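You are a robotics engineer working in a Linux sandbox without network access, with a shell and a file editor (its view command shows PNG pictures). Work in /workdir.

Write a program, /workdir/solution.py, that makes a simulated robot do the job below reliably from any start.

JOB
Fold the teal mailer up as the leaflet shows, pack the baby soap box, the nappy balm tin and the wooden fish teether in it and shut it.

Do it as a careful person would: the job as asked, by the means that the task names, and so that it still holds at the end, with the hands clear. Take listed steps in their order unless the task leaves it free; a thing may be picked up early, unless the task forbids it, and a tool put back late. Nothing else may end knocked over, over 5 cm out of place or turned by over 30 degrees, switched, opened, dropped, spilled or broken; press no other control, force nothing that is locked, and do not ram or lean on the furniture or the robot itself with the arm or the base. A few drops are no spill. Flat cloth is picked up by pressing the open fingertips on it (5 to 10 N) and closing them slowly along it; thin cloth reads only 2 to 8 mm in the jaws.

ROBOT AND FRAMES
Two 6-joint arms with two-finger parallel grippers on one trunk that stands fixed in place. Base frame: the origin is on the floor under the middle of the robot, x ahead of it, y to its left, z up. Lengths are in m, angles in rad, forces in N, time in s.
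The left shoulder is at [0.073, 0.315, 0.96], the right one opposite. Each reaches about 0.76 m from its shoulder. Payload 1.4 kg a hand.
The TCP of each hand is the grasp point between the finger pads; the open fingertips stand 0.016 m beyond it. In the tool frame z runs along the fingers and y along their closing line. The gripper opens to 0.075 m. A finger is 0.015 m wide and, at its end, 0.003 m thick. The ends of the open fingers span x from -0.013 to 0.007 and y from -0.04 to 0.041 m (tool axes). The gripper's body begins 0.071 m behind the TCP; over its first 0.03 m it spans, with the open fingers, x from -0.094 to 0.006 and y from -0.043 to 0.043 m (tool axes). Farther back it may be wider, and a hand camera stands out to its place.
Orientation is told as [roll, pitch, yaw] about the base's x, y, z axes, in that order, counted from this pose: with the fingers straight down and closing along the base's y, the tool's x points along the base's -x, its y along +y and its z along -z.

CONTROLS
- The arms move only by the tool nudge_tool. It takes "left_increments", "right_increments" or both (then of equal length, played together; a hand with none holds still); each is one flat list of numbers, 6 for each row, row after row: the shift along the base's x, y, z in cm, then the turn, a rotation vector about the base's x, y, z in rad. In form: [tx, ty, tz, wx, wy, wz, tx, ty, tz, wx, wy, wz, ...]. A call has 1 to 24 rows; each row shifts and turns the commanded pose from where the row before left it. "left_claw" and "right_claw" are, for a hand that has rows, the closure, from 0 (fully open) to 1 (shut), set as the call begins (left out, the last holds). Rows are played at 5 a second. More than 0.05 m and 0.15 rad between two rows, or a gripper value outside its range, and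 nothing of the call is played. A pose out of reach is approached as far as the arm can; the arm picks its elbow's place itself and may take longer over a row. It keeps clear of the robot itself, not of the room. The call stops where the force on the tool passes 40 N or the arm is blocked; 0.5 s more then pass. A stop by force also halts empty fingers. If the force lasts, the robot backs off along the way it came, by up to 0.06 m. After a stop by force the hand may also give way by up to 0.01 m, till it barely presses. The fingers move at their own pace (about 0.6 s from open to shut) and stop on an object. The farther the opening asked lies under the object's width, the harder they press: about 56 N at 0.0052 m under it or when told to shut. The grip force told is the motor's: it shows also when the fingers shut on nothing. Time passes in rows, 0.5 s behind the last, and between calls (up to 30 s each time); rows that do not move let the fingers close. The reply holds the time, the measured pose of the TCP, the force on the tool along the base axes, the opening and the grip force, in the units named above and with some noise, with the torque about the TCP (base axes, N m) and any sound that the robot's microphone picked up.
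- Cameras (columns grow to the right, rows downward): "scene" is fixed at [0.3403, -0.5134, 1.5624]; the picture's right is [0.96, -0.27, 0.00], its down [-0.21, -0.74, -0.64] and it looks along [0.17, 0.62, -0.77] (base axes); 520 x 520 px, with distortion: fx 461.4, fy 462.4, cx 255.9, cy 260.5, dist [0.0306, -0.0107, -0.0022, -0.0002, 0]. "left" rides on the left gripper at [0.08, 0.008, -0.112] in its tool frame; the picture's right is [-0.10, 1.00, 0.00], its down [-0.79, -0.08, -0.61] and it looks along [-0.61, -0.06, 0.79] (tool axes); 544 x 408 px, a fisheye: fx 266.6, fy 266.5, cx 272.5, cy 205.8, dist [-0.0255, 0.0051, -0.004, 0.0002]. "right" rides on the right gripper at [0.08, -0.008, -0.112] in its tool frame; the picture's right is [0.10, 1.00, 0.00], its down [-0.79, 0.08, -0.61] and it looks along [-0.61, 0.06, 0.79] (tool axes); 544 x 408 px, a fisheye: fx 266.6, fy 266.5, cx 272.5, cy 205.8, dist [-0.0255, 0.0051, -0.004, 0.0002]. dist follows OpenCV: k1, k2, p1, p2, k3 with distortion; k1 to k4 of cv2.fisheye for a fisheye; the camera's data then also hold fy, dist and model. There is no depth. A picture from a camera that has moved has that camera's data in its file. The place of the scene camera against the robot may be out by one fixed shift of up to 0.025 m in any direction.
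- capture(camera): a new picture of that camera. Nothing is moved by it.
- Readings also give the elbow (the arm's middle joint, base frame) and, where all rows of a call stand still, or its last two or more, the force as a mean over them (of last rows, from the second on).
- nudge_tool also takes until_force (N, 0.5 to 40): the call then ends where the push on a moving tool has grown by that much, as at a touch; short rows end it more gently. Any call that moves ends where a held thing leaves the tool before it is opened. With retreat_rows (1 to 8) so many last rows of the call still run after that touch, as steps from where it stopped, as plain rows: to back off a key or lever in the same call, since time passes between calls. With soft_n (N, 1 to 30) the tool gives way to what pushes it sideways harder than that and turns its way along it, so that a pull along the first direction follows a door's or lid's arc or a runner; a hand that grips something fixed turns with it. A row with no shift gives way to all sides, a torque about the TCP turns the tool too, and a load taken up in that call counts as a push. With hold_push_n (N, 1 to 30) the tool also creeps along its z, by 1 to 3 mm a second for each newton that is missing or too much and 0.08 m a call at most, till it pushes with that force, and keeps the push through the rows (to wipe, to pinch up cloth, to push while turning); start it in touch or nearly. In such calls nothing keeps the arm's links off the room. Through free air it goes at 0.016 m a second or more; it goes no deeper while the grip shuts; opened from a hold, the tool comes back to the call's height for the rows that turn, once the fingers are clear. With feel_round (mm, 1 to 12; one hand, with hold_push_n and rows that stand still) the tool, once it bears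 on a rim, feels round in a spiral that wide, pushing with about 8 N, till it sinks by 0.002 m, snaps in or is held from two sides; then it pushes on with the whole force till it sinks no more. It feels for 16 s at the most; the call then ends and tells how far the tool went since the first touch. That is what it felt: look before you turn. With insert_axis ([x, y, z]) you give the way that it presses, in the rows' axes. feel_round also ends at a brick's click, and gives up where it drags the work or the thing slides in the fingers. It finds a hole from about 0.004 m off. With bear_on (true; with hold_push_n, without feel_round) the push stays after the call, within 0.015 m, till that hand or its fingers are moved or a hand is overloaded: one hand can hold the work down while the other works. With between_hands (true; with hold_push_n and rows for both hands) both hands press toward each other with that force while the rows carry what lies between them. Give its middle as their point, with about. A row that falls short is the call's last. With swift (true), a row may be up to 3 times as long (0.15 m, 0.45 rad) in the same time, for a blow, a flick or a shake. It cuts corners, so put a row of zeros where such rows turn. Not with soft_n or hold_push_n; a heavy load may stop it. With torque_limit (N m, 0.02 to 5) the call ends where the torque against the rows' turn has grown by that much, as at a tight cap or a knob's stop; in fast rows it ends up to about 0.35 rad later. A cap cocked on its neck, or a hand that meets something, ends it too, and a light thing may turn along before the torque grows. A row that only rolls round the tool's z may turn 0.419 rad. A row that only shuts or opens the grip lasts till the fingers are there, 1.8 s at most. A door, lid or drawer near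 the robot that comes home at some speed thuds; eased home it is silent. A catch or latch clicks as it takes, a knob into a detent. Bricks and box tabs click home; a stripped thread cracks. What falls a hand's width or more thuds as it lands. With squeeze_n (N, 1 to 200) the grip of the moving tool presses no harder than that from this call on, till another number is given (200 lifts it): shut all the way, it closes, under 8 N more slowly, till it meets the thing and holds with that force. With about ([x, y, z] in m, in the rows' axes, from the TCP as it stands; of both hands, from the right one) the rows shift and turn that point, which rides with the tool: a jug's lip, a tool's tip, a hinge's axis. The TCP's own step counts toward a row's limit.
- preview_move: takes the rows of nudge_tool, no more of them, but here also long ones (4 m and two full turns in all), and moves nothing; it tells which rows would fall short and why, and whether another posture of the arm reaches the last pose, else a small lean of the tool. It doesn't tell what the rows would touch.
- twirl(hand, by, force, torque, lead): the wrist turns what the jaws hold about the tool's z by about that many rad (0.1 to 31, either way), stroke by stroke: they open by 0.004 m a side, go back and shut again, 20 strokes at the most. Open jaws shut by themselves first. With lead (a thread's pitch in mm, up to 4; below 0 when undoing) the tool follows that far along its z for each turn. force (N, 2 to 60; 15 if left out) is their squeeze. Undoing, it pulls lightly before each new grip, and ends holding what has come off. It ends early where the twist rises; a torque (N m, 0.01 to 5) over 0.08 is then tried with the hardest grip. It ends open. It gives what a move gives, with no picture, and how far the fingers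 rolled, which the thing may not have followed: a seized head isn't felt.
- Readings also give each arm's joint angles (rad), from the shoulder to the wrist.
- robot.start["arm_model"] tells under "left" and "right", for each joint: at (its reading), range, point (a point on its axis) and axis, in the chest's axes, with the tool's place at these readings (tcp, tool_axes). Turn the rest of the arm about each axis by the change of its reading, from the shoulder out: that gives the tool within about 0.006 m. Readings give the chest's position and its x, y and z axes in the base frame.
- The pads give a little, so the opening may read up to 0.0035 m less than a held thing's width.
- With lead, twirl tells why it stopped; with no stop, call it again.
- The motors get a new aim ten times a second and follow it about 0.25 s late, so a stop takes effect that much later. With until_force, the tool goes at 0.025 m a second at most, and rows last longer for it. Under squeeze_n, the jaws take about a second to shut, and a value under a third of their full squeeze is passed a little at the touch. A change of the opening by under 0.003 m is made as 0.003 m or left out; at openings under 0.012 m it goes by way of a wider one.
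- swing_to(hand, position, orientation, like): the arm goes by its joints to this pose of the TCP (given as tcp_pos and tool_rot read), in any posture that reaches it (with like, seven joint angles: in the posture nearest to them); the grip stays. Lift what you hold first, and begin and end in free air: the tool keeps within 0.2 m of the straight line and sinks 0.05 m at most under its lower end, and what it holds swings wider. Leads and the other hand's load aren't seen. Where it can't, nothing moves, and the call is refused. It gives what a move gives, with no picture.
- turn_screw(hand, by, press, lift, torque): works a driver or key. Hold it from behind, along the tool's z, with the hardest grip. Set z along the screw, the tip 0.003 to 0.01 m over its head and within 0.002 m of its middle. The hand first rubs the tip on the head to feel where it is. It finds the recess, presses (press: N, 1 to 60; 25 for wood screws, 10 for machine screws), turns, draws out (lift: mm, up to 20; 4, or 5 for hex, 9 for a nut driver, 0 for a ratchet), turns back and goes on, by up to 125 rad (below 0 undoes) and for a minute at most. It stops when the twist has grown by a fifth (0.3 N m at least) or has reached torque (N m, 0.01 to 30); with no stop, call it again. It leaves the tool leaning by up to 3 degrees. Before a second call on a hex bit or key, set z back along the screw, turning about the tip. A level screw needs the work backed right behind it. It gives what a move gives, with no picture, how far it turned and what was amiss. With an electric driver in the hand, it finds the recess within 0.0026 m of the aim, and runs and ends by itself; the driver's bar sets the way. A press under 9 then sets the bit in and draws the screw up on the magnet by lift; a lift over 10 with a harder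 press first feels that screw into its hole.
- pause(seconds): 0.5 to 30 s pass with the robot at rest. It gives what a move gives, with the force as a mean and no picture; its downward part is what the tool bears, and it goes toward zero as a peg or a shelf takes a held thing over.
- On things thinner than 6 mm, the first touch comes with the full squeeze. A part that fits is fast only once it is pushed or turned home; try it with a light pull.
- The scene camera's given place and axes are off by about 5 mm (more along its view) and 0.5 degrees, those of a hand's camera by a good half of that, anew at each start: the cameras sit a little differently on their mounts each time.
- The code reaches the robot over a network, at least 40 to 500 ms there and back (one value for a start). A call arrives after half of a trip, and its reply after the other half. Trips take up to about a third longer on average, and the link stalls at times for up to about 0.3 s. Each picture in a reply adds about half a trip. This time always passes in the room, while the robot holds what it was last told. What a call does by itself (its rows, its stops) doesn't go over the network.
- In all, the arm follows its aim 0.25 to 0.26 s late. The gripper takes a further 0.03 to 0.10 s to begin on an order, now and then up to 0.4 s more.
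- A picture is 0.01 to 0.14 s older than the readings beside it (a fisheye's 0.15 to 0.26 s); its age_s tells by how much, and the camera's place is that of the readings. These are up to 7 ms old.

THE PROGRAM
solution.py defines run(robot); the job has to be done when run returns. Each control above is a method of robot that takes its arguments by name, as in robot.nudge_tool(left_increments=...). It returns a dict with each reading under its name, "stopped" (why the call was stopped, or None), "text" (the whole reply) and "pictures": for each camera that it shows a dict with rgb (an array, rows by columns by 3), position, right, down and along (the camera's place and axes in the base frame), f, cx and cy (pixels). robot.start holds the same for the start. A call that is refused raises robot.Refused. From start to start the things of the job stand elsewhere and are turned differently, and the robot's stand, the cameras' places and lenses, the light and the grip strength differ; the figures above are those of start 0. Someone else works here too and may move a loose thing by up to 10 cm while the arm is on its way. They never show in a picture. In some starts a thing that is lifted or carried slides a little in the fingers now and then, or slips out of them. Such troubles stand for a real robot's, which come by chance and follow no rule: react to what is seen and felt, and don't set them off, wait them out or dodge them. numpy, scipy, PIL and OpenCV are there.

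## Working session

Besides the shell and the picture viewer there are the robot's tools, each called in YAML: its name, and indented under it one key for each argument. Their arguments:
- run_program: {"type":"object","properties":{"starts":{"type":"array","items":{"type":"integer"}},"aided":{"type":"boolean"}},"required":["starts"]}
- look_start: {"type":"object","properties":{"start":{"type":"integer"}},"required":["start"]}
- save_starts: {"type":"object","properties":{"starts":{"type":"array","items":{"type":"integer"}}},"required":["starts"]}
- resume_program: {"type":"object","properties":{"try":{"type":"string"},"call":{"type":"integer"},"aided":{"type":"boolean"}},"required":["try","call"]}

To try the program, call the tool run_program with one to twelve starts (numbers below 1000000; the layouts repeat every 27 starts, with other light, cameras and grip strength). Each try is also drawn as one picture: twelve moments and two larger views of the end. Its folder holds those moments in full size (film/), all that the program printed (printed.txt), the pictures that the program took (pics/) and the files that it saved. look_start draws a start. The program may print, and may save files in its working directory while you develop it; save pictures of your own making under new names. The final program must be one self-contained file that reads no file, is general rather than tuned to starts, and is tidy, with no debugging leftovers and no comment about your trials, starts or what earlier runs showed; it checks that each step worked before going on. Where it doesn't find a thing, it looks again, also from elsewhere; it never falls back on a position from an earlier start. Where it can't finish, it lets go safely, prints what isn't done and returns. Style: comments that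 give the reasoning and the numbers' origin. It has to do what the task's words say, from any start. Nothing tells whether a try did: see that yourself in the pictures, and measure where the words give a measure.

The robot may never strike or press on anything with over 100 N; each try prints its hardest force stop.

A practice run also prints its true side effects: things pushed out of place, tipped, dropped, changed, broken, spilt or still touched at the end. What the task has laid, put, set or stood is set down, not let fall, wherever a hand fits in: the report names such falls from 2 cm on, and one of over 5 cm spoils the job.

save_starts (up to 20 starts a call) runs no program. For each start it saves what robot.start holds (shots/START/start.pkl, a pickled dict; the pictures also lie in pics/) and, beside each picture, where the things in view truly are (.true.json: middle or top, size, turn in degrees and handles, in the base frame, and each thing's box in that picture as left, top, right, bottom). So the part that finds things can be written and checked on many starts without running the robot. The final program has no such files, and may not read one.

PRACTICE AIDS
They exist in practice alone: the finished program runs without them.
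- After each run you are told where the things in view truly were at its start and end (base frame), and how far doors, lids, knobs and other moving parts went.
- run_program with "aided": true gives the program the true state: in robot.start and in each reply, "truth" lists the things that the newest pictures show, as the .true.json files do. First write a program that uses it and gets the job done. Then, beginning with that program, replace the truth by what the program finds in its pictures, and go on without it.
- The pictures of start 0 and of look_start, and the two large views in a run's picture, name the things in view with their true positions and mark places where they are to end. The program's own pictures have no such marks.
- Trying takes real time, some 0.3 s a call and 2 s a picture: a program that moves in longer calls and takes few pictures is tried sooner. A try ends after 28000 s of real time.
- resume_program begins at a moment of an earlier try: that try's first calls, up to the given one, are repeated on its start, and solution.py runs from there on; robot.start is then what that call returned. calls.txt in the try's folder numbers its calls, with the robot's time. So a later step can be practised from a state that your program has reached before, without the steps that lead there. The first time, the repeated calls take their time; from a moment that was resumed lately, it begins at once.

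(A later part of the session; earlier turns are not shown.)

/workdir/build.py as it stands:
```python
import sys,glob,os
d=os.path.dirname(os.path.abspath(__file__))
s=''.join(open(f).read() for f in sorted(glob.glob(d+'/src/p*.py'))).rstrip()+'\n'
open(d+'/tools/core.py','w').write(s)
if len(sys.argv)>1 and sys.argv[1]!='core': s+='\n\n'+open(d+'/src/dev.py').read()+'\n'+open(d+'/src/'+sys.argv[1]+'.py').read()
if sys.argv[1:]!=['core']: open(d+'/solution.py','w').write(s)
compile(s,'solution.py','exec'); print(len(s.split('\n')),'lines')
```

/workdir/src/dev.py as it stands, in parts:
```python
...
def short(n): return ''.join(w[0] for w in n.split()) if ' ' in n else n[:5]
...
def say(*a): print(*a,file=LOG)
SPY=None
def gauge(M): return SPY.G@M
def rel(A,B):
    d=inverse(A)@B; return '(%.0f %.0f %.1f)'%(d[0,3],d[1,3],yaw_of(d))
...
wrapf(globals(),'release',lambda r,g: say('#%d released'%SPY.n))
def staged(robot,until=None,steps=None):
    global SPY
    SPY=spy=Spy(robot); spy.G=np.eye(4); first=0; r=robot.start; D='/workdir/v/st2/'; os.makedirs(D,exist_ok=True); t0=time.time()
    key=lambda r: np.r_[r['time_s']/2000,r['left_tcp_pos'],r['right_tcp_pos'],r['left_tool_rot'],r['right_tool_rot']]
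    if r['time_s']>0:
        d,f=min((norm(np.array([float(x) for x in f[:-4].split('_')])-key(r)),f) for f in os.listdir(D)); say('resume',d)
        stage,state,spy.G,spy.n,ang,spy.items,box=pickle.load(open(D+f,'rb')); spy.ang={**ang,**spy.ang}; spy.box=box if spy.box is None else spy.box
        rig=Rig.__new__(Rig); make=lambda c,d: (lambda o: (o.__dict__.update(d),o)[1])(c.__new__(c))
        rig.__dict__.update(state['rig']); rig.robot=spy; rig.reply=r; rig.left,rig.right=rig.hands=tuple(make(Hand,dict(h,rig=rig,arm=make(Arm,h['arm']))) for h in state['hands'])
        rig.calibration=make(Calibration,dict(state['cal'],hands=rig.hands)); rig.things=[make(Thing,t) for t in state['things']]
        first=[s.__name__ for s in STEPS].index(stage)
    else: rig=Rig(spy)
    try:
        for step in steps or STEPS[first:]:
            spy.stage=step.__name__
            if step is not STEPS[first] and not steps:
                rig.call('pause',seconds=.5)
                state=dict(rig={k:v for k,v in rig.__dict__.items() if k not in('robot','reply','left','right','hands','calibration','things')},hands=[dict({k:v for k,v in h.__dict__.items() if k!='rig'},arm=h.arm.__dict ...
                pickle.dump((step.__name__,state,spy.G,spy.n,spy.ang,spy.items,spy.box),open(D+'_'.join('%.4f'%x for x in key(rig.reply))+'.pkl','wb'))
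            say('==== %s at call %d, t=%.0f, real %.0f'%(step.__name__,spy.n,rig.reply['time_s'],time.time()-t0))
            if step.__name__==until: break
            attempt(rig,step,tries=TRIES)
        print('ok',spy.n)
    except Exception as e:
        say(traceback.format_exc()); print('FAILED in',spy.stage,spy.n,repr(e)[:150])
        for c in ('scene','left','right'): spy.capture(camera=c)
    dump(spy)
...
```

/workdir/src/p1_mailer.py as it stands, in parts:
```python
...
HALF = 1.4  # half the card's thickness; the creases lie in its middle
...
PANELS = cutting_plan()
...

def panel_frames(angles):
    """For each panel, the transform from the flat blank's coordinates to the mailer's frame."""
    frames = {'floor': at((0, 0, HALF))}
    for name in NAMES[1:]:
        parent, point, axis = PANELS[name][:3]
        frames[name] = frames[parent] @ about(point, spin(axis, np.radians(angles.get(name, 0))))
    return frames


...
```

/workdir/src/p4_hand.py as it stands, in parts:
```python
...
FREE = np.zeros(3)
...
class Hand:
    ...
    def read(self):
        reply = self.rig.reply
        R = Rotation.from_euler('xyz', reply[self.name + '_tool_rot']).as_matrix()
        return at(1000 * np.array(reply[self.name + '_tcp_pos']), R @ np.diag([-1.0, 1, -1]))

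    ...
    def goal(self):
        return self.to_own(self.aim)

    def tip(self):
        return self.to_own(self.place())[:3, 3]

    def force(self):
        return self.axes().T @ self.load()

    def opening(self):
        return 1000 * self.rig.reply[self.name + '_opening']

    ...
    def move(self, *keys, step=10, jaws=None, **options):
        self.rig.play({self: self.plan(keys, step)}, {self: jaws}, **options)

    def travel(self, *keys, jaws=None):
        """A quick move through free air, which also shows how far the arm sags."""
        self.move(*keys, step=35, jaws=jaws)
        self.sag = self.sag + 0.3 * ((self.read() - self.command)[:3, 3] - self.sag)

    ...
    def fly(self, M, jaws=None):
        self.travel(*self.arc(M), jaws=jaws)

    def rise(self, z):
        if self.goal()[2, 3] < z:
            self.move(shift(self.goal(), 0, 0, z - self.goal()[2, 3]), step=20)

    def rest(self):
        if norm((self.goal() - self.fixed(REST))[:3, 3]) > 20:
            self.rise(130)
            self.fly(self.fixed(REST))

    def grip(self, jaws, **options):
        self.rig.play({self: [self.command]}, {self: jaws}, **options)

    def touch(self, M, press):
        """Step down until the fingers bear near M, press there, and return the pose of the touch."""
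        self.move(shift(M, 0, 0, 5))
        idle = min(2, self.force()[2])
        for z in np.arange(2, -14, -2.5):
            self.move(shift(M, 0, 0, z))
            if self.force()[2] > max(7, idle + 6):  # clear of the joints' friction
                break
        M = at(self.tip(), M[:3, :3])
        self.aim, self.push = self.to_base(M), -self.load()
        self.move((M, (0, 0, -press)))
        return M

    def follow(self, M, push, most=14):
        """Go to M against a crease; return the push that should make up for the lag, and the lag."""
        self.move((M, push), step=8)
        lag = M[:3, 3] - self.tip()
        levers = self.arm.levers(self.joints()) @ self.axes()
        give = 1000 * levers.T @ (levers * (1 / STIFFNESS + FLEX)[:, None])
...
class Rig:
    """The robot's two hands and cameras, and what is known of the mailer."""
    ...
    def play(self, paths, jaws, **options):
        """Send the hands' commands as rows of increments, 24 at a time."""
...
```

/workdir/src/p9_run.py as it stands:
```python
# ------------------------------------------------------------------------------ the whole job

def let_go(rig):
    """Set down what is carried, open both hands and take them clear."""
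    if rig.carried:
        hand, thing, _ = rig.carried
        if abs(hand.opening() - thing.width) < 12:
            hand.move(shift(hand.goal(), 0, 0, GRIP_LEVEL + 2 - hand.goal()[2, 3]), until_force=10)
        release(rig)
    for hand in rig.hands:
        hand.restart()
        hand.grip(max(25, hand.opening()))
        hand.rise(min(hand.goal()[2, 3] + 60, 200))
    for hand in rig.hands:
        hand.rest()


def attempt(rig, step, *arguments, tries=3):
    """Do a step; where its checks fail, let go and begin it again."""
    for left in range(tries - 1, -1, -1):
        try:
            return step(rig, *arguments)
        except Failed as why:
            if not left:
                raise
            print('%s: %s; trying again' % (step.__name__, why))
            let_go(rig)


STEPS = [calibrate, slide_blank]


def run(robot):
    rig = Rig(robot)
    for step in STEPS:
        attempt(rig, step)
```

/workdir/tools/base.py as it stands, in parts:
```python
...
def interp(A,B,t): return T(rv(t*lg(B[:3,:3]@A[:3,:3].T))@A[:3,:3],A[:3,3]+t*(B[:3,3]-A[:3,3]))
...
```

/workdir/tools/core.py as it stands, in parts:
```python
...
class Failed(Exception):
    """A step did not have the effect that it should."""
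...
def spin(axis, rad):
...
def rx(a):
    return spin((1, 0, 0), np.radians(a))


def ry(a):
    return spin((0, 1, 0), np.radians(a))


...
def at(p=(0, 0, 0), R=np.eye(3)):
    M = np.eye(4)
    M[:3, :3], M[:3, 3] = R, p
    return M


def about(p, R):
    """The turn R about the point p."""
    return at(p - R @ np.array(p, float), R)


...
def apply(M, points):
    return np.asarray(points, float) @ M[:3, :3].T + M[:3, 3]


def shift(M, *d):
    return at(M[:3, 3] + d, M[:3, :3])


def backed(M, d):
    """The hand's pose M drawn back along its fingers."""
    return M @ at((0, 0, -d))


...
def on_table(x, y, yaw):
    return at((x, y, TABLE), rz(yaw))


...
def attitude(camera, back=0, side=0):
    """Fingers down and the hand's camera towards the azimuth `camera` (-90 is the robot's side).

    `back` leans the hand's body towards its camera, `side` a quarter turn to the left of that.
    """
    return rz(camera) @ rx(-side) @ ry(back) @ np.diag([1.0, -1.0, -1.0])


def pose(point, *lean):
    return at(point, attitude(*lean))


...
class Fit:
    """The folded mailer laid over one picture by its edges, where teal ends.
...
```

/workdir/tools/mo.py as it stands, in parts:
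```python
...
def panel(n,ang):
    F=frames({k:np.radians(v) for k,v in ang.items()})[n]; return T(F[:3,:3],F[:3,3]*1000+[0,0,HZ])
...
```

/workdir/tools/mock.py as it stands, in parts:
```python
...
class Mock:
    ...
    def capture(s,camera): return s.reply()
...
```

View /workdir/v/a.png

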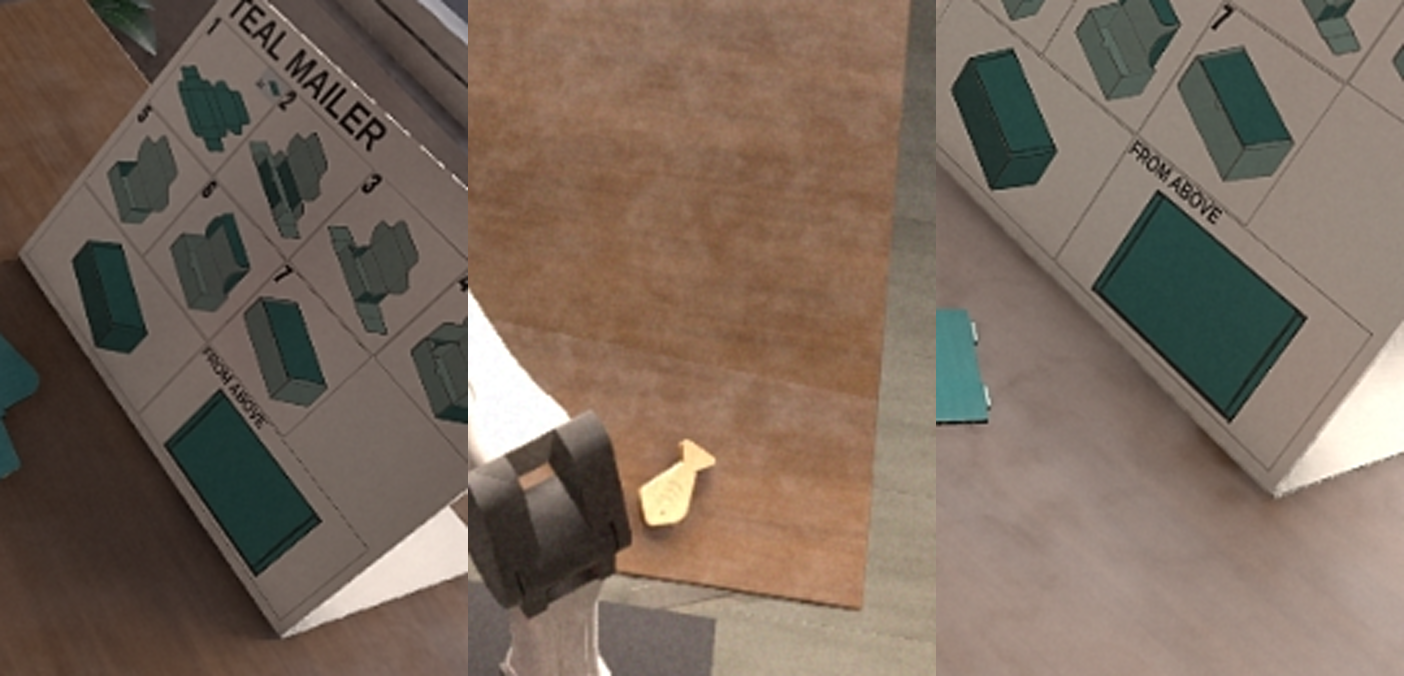

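```bash
cd /workdir; python3 - <<'E'
import re
s=open('src/p1_mailer.py').read()
s=s.replace('''def panel_frames(angles):''','''def panel(name, *angles):
    """A panel's frame, given the angles of the creases from the floor out to it."""
    if name == 'floor':
        return at((0, 0, HALF))
    parent, point, axis = PANELS[name][:3]
    return panel(parent, *angles[:-1]) @ about(point, spin(axis, np.radians(angles[-1])))


def panel_frames(angles):''')
open('src/p1_mailer.py','w').write(s)
s=open('src/p4_hand.py').read()
s=s.replace('''    def grip(self, jaws, **options):
        self.rig.play({self: [self.command]}, {self: jaws}, **options)
''','''    def grip(self, jaws, **options):
        self.rig.play({self: [self.command]}, {self: jaws}, **options)

    def holds_card(self):
        return 1.2 < self.opening() < 5

    def pinch(self, what):
        self.grip(0)
        if not self.holds_card():
            raise Failed('the %s hand missed the %s' % (self.name, what))

    def withdraw(self, jaws, distance):
        self.grip(jaws)
        self.move(backed(self.goal(), distance), step=12)

    def press_on(self, M, press):
        """Hold the card down with shut fingertips."""
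        self.rise(M[2, 3] + 30)
        self.fly(shift(M, 0, 0, 30), jaws=0)
        self.touch(M, press)
''')
open('src/p4_hand.py','w').write(s)
E
cat > src/p6_fold.py <<'E'
# ----------------------------------------------------------------------------------- folding
# A crease springs back by 13 degrees and by two fifths of the rest, so each is folded far beyond
# its place, or else held there by the next panel.

OVERVIEW = pose((160, -50, 180), -90, 5)  # sees the whole mailer, from beside the raised lid


def look(rig, hand, spreads, M=OVERVIEW, slide=8):
    """Measure the mailer's place and the creases named in `spreads` from the pose M."""
    if M is not None:
        hand.fly(M)
    view = rig.view(hand)
    fit = Fit(view, rig.box, rig.angles, spreads, slide)
    rig.box, rig.angles = fit.box, fit.angles
    return fit


def by_wing(angle, radius, level, side):
    """Shut fingertips on a circle round the crease of the flat lid's wing."""
    return pose((92.3, 172, level) + ry(-angle) @ (radius, 0, 0), -90, 17, side)


def lift_wing(rig):
    """Raise a lid wing, which is short enough to be rubbed up, as a handle for the back wall."""
    hand = rig.right
    rig.left.press_on(pose((-10, 165, 4), -20, 40), 20)
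    # Pressed against the cut edge, 49 mm from the crease, the fingertips take it up by friction.
    hand.fly(by_wing(0, 58, 40, 12), jaws=0)
    level = hand.touch(by_wing(0, 58, 0, 12), 3)[2, 3]
    hand.move((by_wing(0, 47, level, 12), (-3, 0, -3)), step=3)
    edge = hand.tip()[0] - 92.3
    hand.move((by_wing(0, edge, level, 12), (-10, 0, -2)))
    hand.move(*[(by_wing(a, edge, level, 12), ry(-a) @ (-10, 0, 0)) for a in range(7, 43, 7)], step=3)
    hand.move(by_wing(42, edge + 10, level, 12), by_wing(42, edge + 14, level + 20, 12), step=6)
    # That leaves a gap under it, for a leaning hand to go in and sweep it over.
    hand.travel(by_wing(30, 70, 0, 45))
    level = hand.touch(by_wing(0, 57, 0, 45), 2)[2, 3]
    hand.move((by_wing(0, 44, level, 45), (0, 0, -1)), step=4)
    hand.move(*[by_wing(a, r, level, 45) for a, r in ((15, 41), (30, 39), (50, 37), (98, 36))], step=5)
    hand.move(*[by_wing(a, r, level, 45) for a, r in ((70, 36), (40, 38), (35, 70))], step=8)
    rig.angles['wing right'] = 48
    look(rig, hand, {'wing right': 20}, pose((170, 110, 100), -90, 10, 10))
    if rig.angles['wing right'] < 30:
        raise Failed('the lid wing has not come up')


def on_wing(back, lid, wing, lean, out=0):
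    """A fork on the wing, its tips 20 mm from the crease; `lean` swings the hand in its plane."""
    grip = pose((124.3 + out, 168, 0), -90, lean, 90)
    return panel('wing right', back, lid, wing) @ backed(grip, -12)


# Back wall, lid, wing and lean on the way over: the lid trails, as its crease bends under the pull.
OVER_THE_BACK = [(18, -3, 44, 17), (38, -12, 40, 14), (58, -24, 34, 5), (80, -35, 26, -8),
                 (100, -42, 16, -18), (120, -47, 6, -24), (140, -52, -4, -28),
                 (155, -58, -12, -28), (168, -66, -16, -28), (176, -72, -16, -28)]


def raise_back(rig):
    """Pull the lid by its wing right over the floor, which leaves the back wall standing."""
    hand = rig.right
    rig.left.press_on(pose((20, -38, 4), 0, 15, -45), 22)
    look(rig, hand, {'wing right': 8}, None, slide=4)
    wing = rig.angles['wing right']
    hand.fly(on_wing(0, 0, wing, 17, 45), jaws=20)
    hand.move(on_wing(0, 0, wing, 17), step=6)
    hand.pinch('lid wing')
    push, aside = FREE, 0
    for key in OVER_THE_BACK + OVER_THE_BACK[-1:]:
        push, _ = hand.follow(shift(on_wing(*key), aside, 0, 0), push * (0, 1, 1), most=24)
        # Along the crease the hand gives way, or it would drag the blank from under the other.
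        aside += 0.25 * hand.force()[0] * (abs(hand.force()[0]) > 3)
        if not hand.holds_card():
            raise Failed('the lid wing slipped out of the fingers')
    hand.move((shift(on_wing(150, -58, -10, -26), aside, 0, 0), push / 3),
              shift(on_wing(120, -44, 5, -22), aside, 0, 0), on_wing(100, -36, 25, -14),
              on_wing(90, -33, 45, -5))
    hand.withdraw(25, 45)
    rig.angles.update({'back': 85, 'lid': -25, 'wing right': 10,
                       'back ear right': -40, 'back ear left': -40})
    look(rig, hand, {'back': 10, 'lid': 10, 'wing right': 15, 'back ear right': 20, 'back ear left': 20})
    if rig.angles['back'] < 70:
        raise Failed('the back wall does not stand')


def on_front(front, height=36):
    """A fork on the front wall, `height` from its crease, leaning out to the hand's own side."""
    return panel('front', front) @ pose((45, -54 - height, 0), 0, 30, -90)


def tipped(angle, v):
    """The mailer tipped backwards over the line at v on the table."""
    return about((0, v, 0), rx(-angle))


def raise_front(rig):
    """Tip the mailer by its lid, take the front wall as it comes off the table, and fold it up."""
    hand, tipper = rig.right, rig.left
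    hand.fly(pose((190, -30, 190), 0, 25, -20), jaws=64)
    on_lid = apply(panel('lid', rig.angles['back'], rig.angles['lid']), [(0, 190, 45), (0, 190, 3)])
    tipper.move(shift(tipper.goal(), 0, 0, 12))
    tipper.travel(pose((0, 10, 90), 0, 15, -45), pose(on_lid[0], 0, 15, -45))
    # The back ears stand out behind the wall, so the mailer rolls over a line 30 mm behind it.
    tipper.move(*[pose(apply(tipped(a, 85), on_lid[1]), 0, 15 + a / 4.5, a / 1.8 - 45)
                  for a in (0, 10, 20, 30, 45)], step=8)
    hand.travel(tipped(45, 85) @ on_front(0, 92))
    hand.move(tipped(45, 85) @ on_front(0, 32))
    hand.pinch('front wall')
    tipper.move(backed(tipper.goal(), 50), step=12)
    tipper.travel(pose((200, 30, 200), -20, 20, -20))
    rig.box = on_table(410, 0, -90)
    hand.move(*[shift(tipped(tilt, 54) @ on_front(front), 0, 0, z) for tilt, front, z in
                ((45, 0, 25), (35, 25, 20), (22, 55, 12), (8, 80, 8), (0, 90, 12))])
    height = hand.touch(on_front(90), 8)[2, 3] - HALF
    hand.move((on_front(105, height), (0, 2, -8)), (on_front(118, height), (0, 4, -8)), step=6)
    hand.move((on_front(90, height), (0, 0, -10)))
    rig.angles.update({'front': 89, 'back': 79, 'lid': -28, 'back ear right': -20, 'back ear left': -20})
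    look(rig, tipper, {'front': 5, 'back': 8, 'lid': 8, 'wing right': 8, 'back ear right': 15,
                       'back ear left': 15}, slide=12)


def hold_front(rig, hand):
    """Take the front wall and press it down, so that the other hand can work on the far side."""
    if hand.holds_card():
        return
    other = rig.other(hand)
    if other.holds_card():
        other.withdraw(24, 50)
    other.rest()
    look(rig, hand, {'front': 5, 'back': 5, 'lid': 5})
    hand.fly(on_front(rig.angles['front'], 95), jaws=30)
    hand.move(on_front(rig.angles['front']))
    hand.pinch('front wall')
    hand.touch(on_front(89), 10)


def by_front_ear(angle):
    """Shut fingertips behind the front ear, 36 mm out from its crease."""
    point = apply(panel('front ear right', 90, angle), (135.8, -76, -4))
    return pose(point, -90, np.interp(angle, [0, 165], [25, -5]), 45)


def by_back_ear(angle, back, up=22):
    """The same for the back ear; the hand leans more and more to stay clear of the lid."""
    point = apply(panel('back ear right', back, angle), (135.8, 54 + up, -4))
    turns = [0, 45, 90, 135, 165]
    return pose(point, -90, np.interp(angle, turns, [0, 10, 25, 40, 45]),
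                np.interp(angle, turns, [48, 46, 40, 25, 20]))


def fold_ears(rig, hand):
    """Sweep each ear flat against its wall, from where it springs back to a right angle."""
    side = hand.side
    look(rig, hand, {'front': 3, 'back': 5, 'lid': 5, 'back ear' + side: 15})
    back = rig.angles['back']
    hand.fly(shift(by_front_ear(-25), 20, 0, 70), jaws=0)
    hand.move(by_front_ear(-25), step=15)
    hand.move(*map(by_front_ear, np.linspace(0, 172, 9)))
    hand.move(*map(by_front_ear, (130, 100, 75)), shift(by_front_ear(70), 20, 0, 60), step=15)
    behind = by_back_ear(-45, back, 26)
    hand.travel(pose((180, 40, 80), -90, 5, 45), shift(behind, 40, 15, 30))
    hand.move(behind, step=15)
    hand.move(*[by_back_ear(a, back + 4) for a in np.linspace(-25, 172, 11)])
    hand.move(*[by_back_ear(a, back) for a in (130, 100, 70)], step=15)
    # That has pushed the back wall over a little: set it up again from behind.
    hand.move(*[pose(p, -90, 0, 60) for p in ((135, 45, 40), (135, 85, 40), (85, 83, 45))], step=15)
    hand.move(pose((85, 62, 46), -90, 0, 60), (pose((85, 58, 46), -90, 0, 60), (0, -3, 0)), step=6)
    hand.move(pose((85, 74, 45), -90, 0, 60), step=3)
    hand.move(pose((140, 78, 55), -90, 0, 60), pose((190, 20, 90), -90, 5, 45), step=15)
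    rig.angles.update({'front ear' + side: 86, 'back ear' + side: 84})
    look(rig, hand, {'front': 3, 'back': 5, 'lid': 5, 'front ear' + side: 10, 'back ear' + side: 10},
         pose((170, -20, 110), -90, 10, 20))


def by_inner_wall(outer, top, inner, side, jaws=0, out=38):
    """The inboard fingertip on the inner wall's back, `out` from its crease."""
    point = apply(panel('inner right', outer, top, inner), (168.1 + out, -10, -3))
    R = attitude(-90, 15, side)
    return at(point + R[:, 1] * np.sign(R[0, 1]) * jaws / 2, R)


def roll_side(rig, hand):
    """Raise the side wall, roll it over the ears and squeeze it shut, so that its tabs click home."""
    holder, side = rig.other(hand), hand.side
    held = at(holder.tip(), holder.goal()[:3, :3])

    def rolled(angle, press):
        return about((105, 0, 0), ry(angle)) @ held, (0, 0, -press)

    # Rolling the mailer by 8 degrees, which leaves no fold, lifts this side's end off the table.
    hand.fly(pose((250, -10, 70), -90, 10, 45), jaws=0)
    hand.move(pose((242, -10, 7), -90, 10, 45))
    holder.move(rolled(4, 10), rolled(8, 10))
    hand.move(pose((208, -10, 7), -90, 10, 45), pose((208, -10, 17), -90, 10, 45))
    holder.move(rolled(4, 10), rolled(0, 20))
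    hand.move(by_inner_wall(25, 0, 0, 45), by_inner_wall(40, 0, 0, 40))
    # The inboard finger folds, and the outboard one keeps the outer wall from bulging.
    hand.move(by_inner_wall(55, 0, 0, 30, 44), jaws=44, step=7)
    hand.move(by_inner_wall(75, 0, 0, 25, 44), by_inner_wall(92, 0, 0, 20, 44),
              by_inner_wall(92, 0, 0, 30, 44, 8))
    hand.move(*[by_inner_wall(*key, 44, 8) for key in
                ((92, 30, 0, 25), (92, 60, 3, 15), (90, 90, 8, 5), (90, 130, 10, 0))], step=3)
    hand.move(by_inner_wall(90, 115, 20, 0, 44, 20), by_inner_wall(90, 100, 40, 0, 44, 34), step=5)
    rig.heard = ''
    hand.move(pose((83, -10, 22), -90, 20))
    for u, jaws in ((91, 27), (96, 17), (100, 10)):
        hand.move(pose((u, -10, 20), -90, 20), jaws=jaws, step=4)
    top = hand.tip()
    hand.grip(26)
    hand.move(pose(top + (0, 0, 64), -90, 20), step=20)
    hand.grip(2)
    M = hand.touch(pose((top[0] - 1, 0, 64), -90, 10), 12)
    hand.move(shift(M, 0, 0, 30))
    rig.angles.update({name + side: 90 for name in ('front ear', 'back ear', 'outer', 'top', 'inner')})
    rig.angles.update({'front': 89, 'back': 89})
    look(rig, hand, {'back': 5, 'lid': 5, 'outer' + side: 5, 'top' + side: 10, 'inner' + side: 10})
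    if 'click' not in rig.heard:
        raise Failed('the%s side wall has not locked' % side)


def fold_left(rig):
    hold_front(rig, rig.right)
    fold_ears(rig, rig.left)
    roll_side(rig, rig.left)


def fold_right(rig):
    hold_front(rig, rig.left)
    fold_ears(rig, rig.right)
    roll_side(rig, rig.right)


E
sed -i 's/^STEPS = .*/STEPS = [calibrate, slide_blank, lift_wing, raise_back, raise_front, fold_left, fold_right]/' src/p9_run.py
python3 - <<'E'
s=open('/workdir/src/dev.py').read()
s=s.replace('''def staged(robot''','''ORACLE=False; PEEK=False
def state(names=None):
    S=SPY; return ' '.join('%s=%d%s'%(short(k),round(v),'' if k in S.seen else '?') for k,v in S.ang.items() if (abs(v)>2 if names is None else k in names))
_look=look
def look(rig,hand,spreads,*a,**k):
    S=SPY; who=traceback.extract_stack()[-2].name
    try: fit=_look(rig,hand,spreads,*a,**k)
    except Failed as e:
        say('#%d look FAILED'%S.n,who,e,state()); raise
    l=S.log[-1]; l['spreads']=spreads; l['G']=S.G; l['slide']=k.get('slide',8)
    if S.box is not None:
        S.capture(camera='scene'); S.log.pop(); l.update(box=S.box,ang=dict(S.ang),seen={**l['seen'],**S.seen},tilt=S.tilt)
        say('#%d look'%l['n'],who,hand.name,'%d/%d'%(fit.matched.sum(),len(fit.matched)),'err',rel(gauge(S.box),rig.box),'moved',rel(l['guess'][0],rig.box),' '.join('%s %d/%d%s'%(short(h),round(rig.angles[h]),round(S.ang.get(h,0)),'' if h in l['seen'] else '?') for h in spreads),'| off:',' '.join('%s %d/%d'%(short(h),rig.angles.get(h,0),v) for h,v in S.ang.items() if h not in spreads and abs(rig.angles.get(h,0)-v)>6),'tilt %d'%S.tilt if S.tilt>1 else '')
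        if ORACLE: rig.box=gauge(S.box); rig.angles.update(S.ang)
    else: say('#%d look'%l['n'],who,hand.name,'%d/%d'%(fit.matched.sum(),len(fit.matched)),'moved',rel(l['guess'][0],rig.box),' '.join('%s %d'%(short(h),round(rig.angles[h])) for h in spreads))
    return fit
_play=Rig.play
def _played(s,paths,jaws,**o):
    try: _play(s,paths,jaws,**o)
    finally:
        if SPY.stage in PEEK_IN or TRACE:
            f=[f for f in traceback.extract_stack() if f.name not in('_played','move','grip','travel','fly','follow','rise','pinch','withdraw','g','rest')][-1]
            if f.name not in('touch','press_on','look') and SPY.stage not in('calibrate','slide_blank'):
                x=''
                if SPY.stage in PEEK_IN and SPY.box is not None:
                    SPY.capture(camera='scene'); SPY.log[-1]['tag']='%s:%d'%(f.name,f.lineno); x=state(WATCH)+' box'+rel(s.box,gauge(SPY.box))+(' tilt %d'%SPY.tilt if SPY.tilt>1 else '')
                say('  #%d %s:%d'%(SPY.n,f.name,f.lineno),*['%s %s lag %s F %s op %.1f'%(h.name[0],h.tip().round().astype(int),(h.goal()[:3,3]-h.tip()).round().astype(int),h.force().round().astype(int),h.opening()) for h in paths],x)
Rig.play=_played
PEEK_IN=(); TRACE=True; WATCH=None
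def staged(robot''')
open('/workdir/src/dev.py','w').write(s)
E
cat > src/x_all.py <<'E'
ORACLE=True
def run(robot): staged(robot)
E
python3 build.py x_all
```

```text
1539 lines
```

run_program:
  starts: [1,13,6]
  aided: true

```text
start 1: the program ran to its end; ended at 422 s after 331 calls; force stops 0; side effects: none; picture: runs/090_start1/film.png
truly, at the start (base frame, m): teal mailer middle [0.41, -0.003, 0.741], turned -109.0 degrees; baby soap box middle [0.739, 0.185, 0.749], turned -154.0 degrees; teal mailer inside top [0.414, -0.004, 0.743], turned -109.0 degrees; nappy balm tin middle [0.506, 0.282, 0.749], turned 142.0 degrees; wooden fish teether middle [0.5, -0.291, 0.749], turned -83.0 degrees; teal mailer left front ear middle [0.374, 0.141, 0.741], turned to -0.0 degrees (shut 90.0, open 0.0); teal mailer left wall top middle [0.464, 0.153, 0.741], turned to 0.0 degrees (shut 90.0, open 0.0); teal mailer left inner wall middle [0.475, 0.183, 0.741], turned to 0.0 degrees (shut 90.0, open 0.0); teal mailer left outer wall middle [0.454, 0.123, 0.741], turned to -0.0 degrees (shut 90.0, open 0.0); teal mailer right front ear middle [0.292, -0.092, 0.741], turned to -0.0 degrees (shut 90.0, open 0.0); teal mailer front wall middle [0.332, 0.025, 0.741], turned to -0.0 degrees (shut 90.0, open 0.0); teal mailer right outer wall middle [0.366, -0.128, 0.741], turned to -0.0 degrees (shut 90.0, open 0.0); teal mailer right wall top middle [0.356, -0.158, 0.741], turned to 0.0 degrees (shut 90.0, open 0.0); teal mailer right inner wall middle [0.345, -0.188, 0.741], turned to 0.0 degrees (shut 90.0, open 0.0); teal mailer left back ear middle [0.528, 0.087, 0.741], turned to 0.0 degrees (shut 90.0, open 0.0); teal mailer right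 back ear middle [0.446, -0.146, 0.741], turned to 0.0 degrees (shut 90.0, open 0.0)
truly, at the end (base frame, m): teal mailer middle [0.41, -0.003, 0.741], turned -109.0 degrees; baby soap box middle [0.739, 0.185, 0.749], turned -154.0 degrees; teal mailer inside top [0.414, -0.004, 0.743], turned -109.0 degrees; nappy balm tin middle [0.506, 0.282, 0.749], turned 142.0 degrees; wooden fish teether middle [0.568, -0.313, 0.749], turned -2.0 degrees; teal mailer left inner wall middle [0.475, 0.183, 0.741], turned to 0.0 degrees (shut 90.0, open 0.0); teal mailer left wall top middle [0.464, 0.153, 0.741], turned to 0.0 degrees (shut 90.0, open 0.0); teal mailer left outer wall middle [0.454, 0.123, 0.741], turned to -0.0 degrees (shut 90.0, open 0.0); teal mailer left front ear middle [0.374, 0.141, 0.741], turned to -0.0 degrees (shut 90.0, open 0.0); teal mailer left back ear middle [0.528, 0.087, 0.741], turned to 0.0 degrees (shut 90.0, open 0.0); teal mailer right inner wall middle [0.345, -0.188, 0.741], turned to 0.0 degrees (shut 90.0, open 0.0); teal mailer left lid wing middle [0.603, 0.05, 0.741], turned to 0.0 degrees (shut 90.0, open 0.0); teal mailer right wall top middle [0.356, -0.158, 0.741], turned to 0.0 degrees (shut 90.0, open 0.0); teal mailer right back ear middle [0.446, -0.146, 0.741], turned to 0.0 degrees (shut 90.0, open 0.0); teal mailer right outer wall middle [0.366, -0.128, 0.741], turned to -0.0 degrees (shut 90.0, open 0.0); teal mailer right lid wing middle [0.528, -0.164, 0.741], turned to 0.0 degrees (shut 90.0, open 0.0)
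truly, parts that move: teal mailer left front ear turns from 90 (shut) to 0 (open) degrees: -0 at the start, -0 to -0 on the way, -0 at the end; teal mailer left wall top turns from 90 (shut) to 0 (open) degrees: 0 at the start, 0 to 0 on the way, 0 at the end; teal mailer left inner wall turns from 90 (shut) to 0 (open) degrees: 0 at the start, 0 to 0 on the way, 0 at the end; teal mailer left outer wall turns from 90 (shut) to 0 (open) degrees: -0 at the start, -0 to -0 on the way, -0 at the end; teal mailer right front ear turns from 90 (shut) to 0 (open) degrees: -0 at the start, -0 to -0 on the way, -0 at the end; teal mailer front wall turns from 90 (shut) to 0 (open) degrees: -0 at the start, -0 to -0 on the way, -0 at the end; teal mailer right outer wall turns from 90 (shut) to 0 (open) degrees: -0 at the start, -0 to -0 on the way, -0 at the end; teal mailer right wall top turns from 90 (shut) to 0 (open) degrees: 0 at the start, 0 to 0 on the way, 0 at the end
park: the nappy balm tin could not be picked up; trying again
park: the nappy balm tin could not be picked up; trying again
FAILED in slide_blank 328 Failed('the nappy balm tin could not be picked up')

start 13: the program ran to its end; ended at 423 s after 289 calls; force stops 0; side effects: gift mailer lid is still touched; picture: runs/090_start13/film.png
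truly, at the start (base frame, m): teal mailer middle [0.377, 0.026, 0.741], turned -56.0 degrees; baby soap box middle [0.519, 0.36, 0.749], turned 94.0 degrees; teal mailer inside top [0.38, 0.029, 0.743], turned -56.0 degrees; nappy balm tin middle [0.491, 0.491, 0.749], turned -19.0 degrees; wooden fish teether middle [0.653, -0.179, 0.749], turned -90.0 degrees; teal mailer left inner wall middle [0.267, 0.19, 0.741], turned to 0.0 degrees (shut 90.0, open 0.0); teal mailer left wall top middle [0.285, 0.163, 0.741], turned to 0.0 degrees (shut 90.0, open 0.0); teal mailer left back ear middle [0.376, 0.175, 0.741], turned to 0.0 degrees (shut 90.0, open 0.0); teal mailer left outer wall middle [0.303, 0.136, 0.741], turned to -0.0 degrees (shut 90.0, open 0.0); teal mailer left lid wing middle [0.451, 0.212, 0.741], turned to 0.0 degrees (shut 90.0, open 0.0); teal mailer left front ear middle [0.24, 0.084, 0.741], turned to -0.0 degrees (shut 90.0, open 0.0); teal mailer back wall middle [0.446, 0.073, 0.741], turned to -0.0 degrees (shut 90.0, open 0.0); teal mailer lid middle [0.513, 0.118, 0.741], turned to -0.0 degrees (shut 90.0, open 0.0); teal mailer front wall middle [0.308, -0.02, 0.741], turned to -0.0 degrees (shut 90.0, open 0.0); teal mailer tuck flap middle [0.578, 0.161, 0.741], turned to -0.0 degrees (shut 90.0, open 0.0); teal mailer right front ear middle [0.378, -0.122, 0.741], turned to -0.0 degrees (shut 90.0, open 0.0)
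truly, at the end (base frame, m): teal mailer middle [0.396, 0.008, 0.779], turned -88.0 degrees; baby soap box middle [0.519, 0.36, 0.749], turned 94.0 degrees; teal mailer inside top [0.401, 0.008, 0.778], turned -88.0 degrees; nappy balm tin middle [0.491, 0.491, 0.749], turned -19.0 degrees; wooden fish teether middle [0.575, -0.304, 0.749], turned -178.0 degrees; teal mailer lid middle [0.532, 0.012, 0.816], turned to -27.3 degrees (shut 90.0, open 0.0); teal mailer tuck flap middle [0.605, 0.014, 0.844], turned to 0.1 degrees (shut 90.0, open 0.0); teal mailer front wall middle [0.323, 0.005, 0.817], turned to 1.3 degrees (shut 90.0, open 0.0); teal mailer right front ear middle [0.328, -0.118, 0.816], turned to 0.0 degrees (shut 90.0, open 0.0); teal mailer back wall middle [0.464, 0.01, 0.776], turned to 74.8 degrees (shut 90.0, open 0.0); teal mailer left lid wing middle [0.529, 0.125, 0.817], turned to 0.2 degrees (shut 90.0, open 0.0); teal mailer right lid wing middle [0.535, -0.101, 0.82], turned to 10.7 degrees (shut 90.0, open 0.0); teal mailer right outer wall middle [0.401, -0.125, 0.779], turned to 0.2 degrees (shut 90.0, open 0.0); teal mailer right wall top middle [0.402, -0.157, 0.779], turned to -0.0 degrees (shut 90.0, open 0.0); teal mailer left back ear middle [0.469, 0.13, 0.767], turned to -32.5 degrees (shut 90.0, open 0.0); teal mailer right back ear middle [0.476, -0.11, 0.767], turned to -32.2 degrees (shut 90.0, open 0.0)
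truly, parts that move: teal mailer left inner wall turns from 90 (shut) to 0 (open) degrees: 0 at the start, 0 to 0 on the way, -0 at the end; teal mailer left wall top turns from 90 (shut) to 0 (open) degrees: 0 at the start, 0 to 0 on the way, -0 at the end; teal mailer left back ear turns from 90 (shut) to 0 (open) degrees: 0 at the start, -40.2 to 0.2 on the way, -32.5 at the end; teal mailer left outer wall turns from 90 (shut) to 0 (open) degrees: -0 at the start, -0 to 0.8 on the way, 0 at the end; teal mailer left lid wing turns from 90 (shut) to 0 (open) degrees: 0 at the start, 0 to 0.2 on the way, 0.2 at the end; teal mailer left front ear turns from 90 (shut) to 0 (open) degrees: -0 at the start, -0 to 0.1 on the way, 0.1 at the end; teal mailer back wall turns from 90 (shut) to 0 (open) degrees: -0 at the start, -0 to 161.5 on the way, 74.8 at the end; teal mailer lid turns from 90 (shut) to 0 (open) degrees: -0 at the start, -55.3 to 3.8 on the way, -27.3 at the end
FAILED in raise_front 286 Failed('the right hand missed the front wall')

start 6: the program ran to its end; ended at 514 s after 310 calls; force stops 0; side effects: gift mailer lid is still touched; picture: runs/090_start6/film.png
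truly, at the start (base frame, m): teal mailer middle [0.453, -0.017, 0.741], turned -160.0 degrees; baby soap box middle [0.32, 0.226, 0.749], turned 65.0 degrees; teal mailer inside top [0.454, -0.02, 0.743], turned -160.0 degrees; nappy balm tin middle [0.415, 0.417, 0.749], turned 52.0 degrees; wooden fish teether middle [0.505, -0.428, 0.749], turned -23.0 degrees; teal mailer right front ear middle [0.309, 0.019, 0.741], turned to -0.0 degrees (shut 90.0, open 0.0); teal mailer right wall top middle [0.298, -0.072, 0.741], turned to 0.0 degrees (shut 90.0, open 0.0); teal mailer right outer wall middle [0.328, -0.061, 0.741], turned to -0.0 degrees (shut 90.0, open 0.0); teal mailer front wall middle [0.425, 0.061, 0.741], turned to 0.0 degrees (shut 90.0, open 0.0); teal mailer right inner wall middle [0.268, -0.082, 0.741], turned to 0.0 degrees (shut 90.0, open 0.0); teal mailer right back ear middle [0.364, -0.135, 0.741], turned to 0.0 degrees (shut 90.0, open 0.0); teal mailer right lid wing middle [0.401, -0.21, 0.741], turned to 0.0 degrees (shut 90.0, open 0.0); teal mailer back wall middle [0.481, -0.095, 0.741], turned to -0.0 degrees (shut 90.0, open 0.0); teal mailer left front ear middle [0.542, 0.102, 0.741], turned to -0.0 degrees (shut 90.0, open 0.0); teal mailer lid middle [0.508, -0.171, 0.741], turned to -0.0 degrees (shut 90.0, open 0.0); teal mailer left outer wall middle [0.578, 0.028, 0.741], turned to -0.0 degrees (shut 90.0, open 0.0)
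truly, at the end (base frame, m): teal mailer middle [0.393, 0.001, 0.778], turned -93.0 degrees; baby soap box middle [0.556, 0.308, 0.749], turned 1.0 degrees; teal mailer inside top [0.397, 0.001, 0.778], turned -93.0 degrees; nappy balm tin middle [0.415, 0.417, 0.749], turned 52.0 degrees; wooden fish teether middle [0.505, -0.428, 0.749], turned -23.0 degrees; teal mailer lid middle [0.527, -0.006, 0.819], turned to -28.1 degrees (shut 90.0, open 0.0); teal mailer tuck flap middle [0.598, -0.01, 0.848], turned to 0.1 degrees (shut 90.0, open 0.0); teal mailer front wall middle [0.319, 0.005, 0.816], turned to 1.3 degrees (shut 90.0, open 0.0); teal mailer right front ear middle [0.313, -0.118, 0.816], turned to 0.2 degrees (shut 90.0, open 0.0); teal mailer back wall middle [0.46, -0.002, 0.777], turned to 76.8 degrees (shut 90.0, open 0.0); teal mailer left lid wing middle [0.533, 0.107, 0.819], turned to 0.4 degrees (shut 90.0, open 0.0); teal mailer right lid wing middle [0.519, -0.119, 0.824], turned to 13.8 degrees (shut 90.0, open 0.0); teal mailer right outer wall middle [0.385, -0.131, 0.778], turned to 0.0 degrees (shut 90.0, open 0.0); teal mailer right wall top middle [0.384, -0.163, 0.778], turned to -0.0 degrees (shut 90.0, open 0.0); teal mailer left back ear middle [0.475, 0.117, 0.767], turned to -33.6 degrees (shut 90.0, open 0.0); teal mailer right back ear middle [0.462, -0.122, 0.767], turned to -33.4 degrees (shut 90.0, open 0.0)
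truly, parts that move: teal mailer right front ear turns from 90 (shut) to 0 (open) degrees: -0 at the start, -0 to 0.2 on the way, 0.2 at the end; teal mailer right wall top turns from 90 (shut) to 0 (open) degrees: 0 at the start, 0 to 0 on the way, -0 at the end; teal mailer right outer wall turns from 90 (shut) to 0 (open) degrees: -0 at the start, -0 to 0.4 on the way, 0 at the end; teal mailer front wall turns from 90 (shut) to 0 (open) degrees: 0 at the start, 0 to 4.4 on the way, 1.3 at the end; teal mailer right inner wall turns from 90 (shut) to 0 (open) degrees: 0 at the start, 0 to 0 on the way, -0 at the end; teal mailer right back ear turns from 90 (shut) to 0 (open) degrees: 0 at the start, -78.9 to 0.2 on the way, -33.4 at the end; teal mailer right lid wing turns from 90 (shut) to 0 (open) degrees: 0 at the start, -14.6 to 97.7 on the way, 13.8 at the end; teal mailer back wall turns from 90 (shut) to 0 (open) degrees: -0 at the start, -0 to 161.6 on the way, 76.8 at the end
FAILED in raise_front 307 Failed('the right hand missed the front wall')
```

```bash
cd /workdir; sed -n '/==== lift_wing/,$p' runs/090_start13/log.txt | cut -c1-200 | grep -v '^  File\|^    '; echo; grep -n 'look\|====' runs/090_start6/log.txt | cut -c1-220; grep raise_front runs/090_start6/log.txt; echo; grep -v sight runs/090_start1/log.txt | head -40 | cut -c1-150
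```

```text
==== lift_wing at call 208, t=304, real 181
#216 touch left [-12.4 168.2   8.2] F [ 1.  0. 19.]
  #217 lift_wing:1170 r [152 174  41] lag [-1 -2 -1] F [0 4 0] op 0.0 
#224 touch right [150.5 173.    2.5] F [1. 1. 2.]
  #225 lift_wing:1172 r [143 174   4] lag [-4 -2 -2] F [2 5 3] op 0.0 
  #226 lift_wing:1174 r [144 169   1] lag [-1  3  2] F [ 9 -3 -1] op 0.0 
  #227 lift_wing:1175 r [112 165  32] lag [18  7  4] F [ 1 -2 -1] op 0.0 
  #228 lift_wing:1176 r [139 173  65] lag [ 2 -1  1] F [-1 -1 -2] op 0.0 
  #229 lift_wing:1178 r [154 173  37] lag [-1 -1 -2] F [ 0 -1  1] op 0.0 
#236 touch right [149.4 172.9   2.8] F [2. 4. 1.]
  #237 lift_wing:1180 r [143 175   4] lag [-6 -3 -1] F [5 0 4] op 0.0 
  #238 lift_wing:1181 r [ 95 174  31] lag [-8 -2  8] F [ 3  2 -2] op 0.0 
  #239 lift_wing:1182 r [150 171  41] lag [0 1 2] F [ 0  1 -3] op 0.0 
#242 look lift_wing right 127/133 err (1 -0 -0.0) moved (0 2 0.4) wr 42/41 | off:  
==== raise_back at call 244, t=354, real 217
#254 touch left [ 18.  -28.8   6.7] F [-1.  1. 16.]
#256 look raise_back right 168/174 err (0 0 0.0) moved (-1 -3 0.1) wr 42/41 | off:  
  #258 raise_back:1207 r [143 170  45] lag [-1  1 -1] F [ 0 -2  2] op 20.0 
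  #259 raise_back:1208 r [108 171  17] lag [ 0  1 -2] F [ 0 -3  1] op 20.0 
  #260 raise_back:1209 r [108 171  17] lag [ 0  1 -2] F [ 0 -4  2] op 2.0 
  #261 raise_back:1212 r [110 166  45] lag [-2 -3  3] F [-1  5 -4] op 2.0 
  #262 raise_back:1212 r [112 154  71] lag [-4 -7  4] F [-4  6 -6] op 2.0 
  #263 raise_back:1212 r [111 136  87] lag [ -3 -10   4] F [-3  3 -6] op 2.0 
  #264 raise_back:1212 r [114 108 101] lag [ -4 -12   2] F [ 0  3 -4] op 2.0 
  #265 raise_back:1212 r [118  85 108] lag [ -7 -18  -2] F [7 9 0] op 2.2 
  #266 raise_back:1212 r [117  50 110] lag [ -3 -12  -8] F [9 6 3] op 2.2 
  #267 raise_back:1212 r [118  13  93] lag [-1  0 -4] F [9 9 1] op 2.2 
  #268 raise_back:1212 r [117   1  87] lag [  2  -1 -11] F [ 5  7 13] op 2.2 
  #269 raise_back:1212 r [116  -6  80] lag [  3  -2 -16] F [ 9  8 21] op 2.2 
  #270 raise_back:1212 r [117 -12  69] lag [  6   1 -13] F [ 8  7 24] op 2.2 
  #271 raise_back:1212 r [117 -13  67] lag [  7   2 -12] F [ 4  5 23] op 2.2 
  #272 raise_back:1217 r [108  75 116] lag [-1 -3 -3] F [4 0 6] op 2.0 
  #273 raise_back:1220 r [107  73 113] lag [-1 -1  0] F [2 0 2] op 25.0 
  #274 raise_back:1220 r [139  50 135] lag [ 0 -3 -1] F [-1  2 -2] op 25.0 
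#277 look raise_back right 196/205 err (-0 1 0.2) moved (-3 1 -0.3) back 84/86 lid -21/-22 wr 12/11 ber -44/-40 bel -40/-40 | off:  
==== raise_front at call 279, t=404, real 268
  #280 raise_front:1241 r [191 -30 190] lag [-1  0  0] F [0 1 0] op 64.0 
  #281 raise_front:1243 l [ 17 -26  19] lag [-2  1  0] F [-1  1 -1] op 0.0 
  #282 raise_front:1244 l [  2  53 149] lag [-2 -1  0] F [ 0 -1 -2] op 0.0 
  #283 raise_front:1246 l [  1 181  90] lag [-1  0 -1] F [ 2 -5  0] op 0.0 
  #284 raise_front:1248 r [ 45 -77 164] lag [0 0 0] F [ 2 -1  0] op 64.0 
  #285 raise_front:1249 r [ 46 -35 121] lag [-1  0  1] F [0 0 1] op 64.0 
  #286 raise_front:1250 r [ 45 -35 121] lag [0 0 1] F [1 0 1] op 0.0 
Traceback (most recent call last):
<run_path>.Failed: the right hand missed the front wall


1:==== calibrate at call 0, t=0, real 0
19:==== slide_blank at call 56, t=108, real 63
56:==== lift_wing at call 232, t=385, real 232
69:#263 look lift_wing right 125/132 err (0 -0 0.1) moved (2 2 -0.3) wr 50/49 | off:  
70:==== raise_back at call 265, t=439, real 271
72:#277 look raise_back right 166/176 err (-0 0 0.0) moved (-1 -2 0.1) wr 50/49 | off:  
90:#298 look raise_back right 198/209 err (-0 0 0.3) moved (-1 -0 -1.1) back 86/87 lid -21/-23 wr 10/14 ber -43/-40 bel -40/-41 | off:  
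91:==== raise_front at call 300, t=493, real 322
==== raise_front at call 300, t=493, real 322
  #301 raise_front:1241 r [189 -31 189] lag [1 1 1] F [0 1 0] op 64.0 
  #302 raise_front:1243 l [  9 -27  19] lag [2 1 1] F [ 0  0 -1] op 0.0 
  #303 raise_front:1244 l [ -4  51 149] lag [ 4 -1  0] F [ 0 -1 -1] op 0.0 
  #304 raise_front:1246 l [ -1 180  93] lag [ 1 -1 -3] F [ 3 -4  0] op 0.0 
  #305 raise_front:1248 r [ 45 -79 164] lag [0 1 0] F [1 0 2] op 64.0 
  #306 raise_front:1249 r [ 46 -35 122] lag [-1  0  0] F [ 0 -1  1] op 64.0 
  #307 raise_front:1250 r [ 45 -35 122] lag [0 0 0] F [ 2 -1  0] op 0.0 
  File "solution.py", line 1250, in raise_front

==== calibrate at call 0, t=0, real 0
==== slide_blank at call 59, t=96, real 59
#63 seek soap 290 0.65 [315. 457.] err (255 -423 63.7)
#63 seek fish 290 0.59 [505. 300.] err (-581 85 -29.3)
#63 seek balm 290 0.93 [497. 286.] err (0 1 -150.3)
#67 seek soap 290 0.64 [ 488. -283.] err (427 317 73.7)
#67 seek fish 290 1.15 [ 496. -288.] err (1 2 0.7)
#71 seek soap 290 0.98 [731. 190.] err (0 0 179.7)
#77 seek fish 130 1.24 [ 496. -289.] err (2 1 0.7)
#79 picked wooden fish teether 40.8
#83 released
#89 seek balm 130 0.51 [496. 285.] err (0 2 -150.3)
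#94 seek balm 290 1.10 [498. 285.] err (-1 1 -150.3)
#97 seek balm 130 0.56 [497. 285.] err (-0 1 -150.3)
#102 seek balm 290 0.96 [498. 285.] err (-1 0 -150.3)
#105 seek balm 130 0.55 [497. 285.] err (0 1 -150.3)
#110 seek balm 290 1.06 [498. 285.] err (-1 0 -150.3)
#113 seek balm 130 0.53 [497. 285.] err (-0 1 -150.3)
#118 seek balm 290 1.03 [498. 286.] err (-1 -0 -150.3)
#121 seek balm 130 0.34 [527. 171.] err (-94 73 -150.3)
#126 seek balm 290 1.13 [498. 286.] err (-1 0 -150.3)
#129 seek balm 130 0.53 [496. 285.] err (0 2 -150.3)
#134 seek balm 290 1.00 [498. 286.] err (-1 -0 -150.3)
#137 seek balm 130 0.56 [497. 286.] err (0 1 -150.3)
#142 seek balm 290 1.10 [498. 285.] err (-1 1 -150.3)
#145 seek balm 130 0.54 [497. 286.] err (0 0 -150.3)
#150 seek balm 290 1.06 [498. 286.] err (-1 -0 -150.3)
#153 seek balm 130 0.56 [497. 286.] err (0 1 -150.3)
#158 seek balm 290 1.10 [498. 286.] err (-1 0 -150.3)
#161 seek balm 130 0.35 [528. 170.] err (-95 74 -150.3)
#170 seek balm 290 1.06 [497. 285.] err (0 1 -150.3)
#173 seek balm 130 0.58 [496. 285.] err (1 1 -150.3)
#178 seek balm 290 1.11 [498. 285.] err (-1 0 -150.3)
#181 seek balm 130 0.52 [497. 286.] err (0 0 -150.3)
#186 seek balm 290 1.13 [498. 285.] err (-1 1 -150.3)
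#189 seek balm 130 0.58 [497. 286.] err (0 1 -150.3)
#194 seek balm 290 1.02 [498. 285.] err (-1 0 -150.3)
#197 seek balm 130 0.62 [497. 285.] err (0 1 -150.3)
#202 seek balm 290 1.01 [498. 285.] err (-1 1 -150.3)
#205 seek balm 130 0.54 [497. 286.] err (0 0 -150.3)
```

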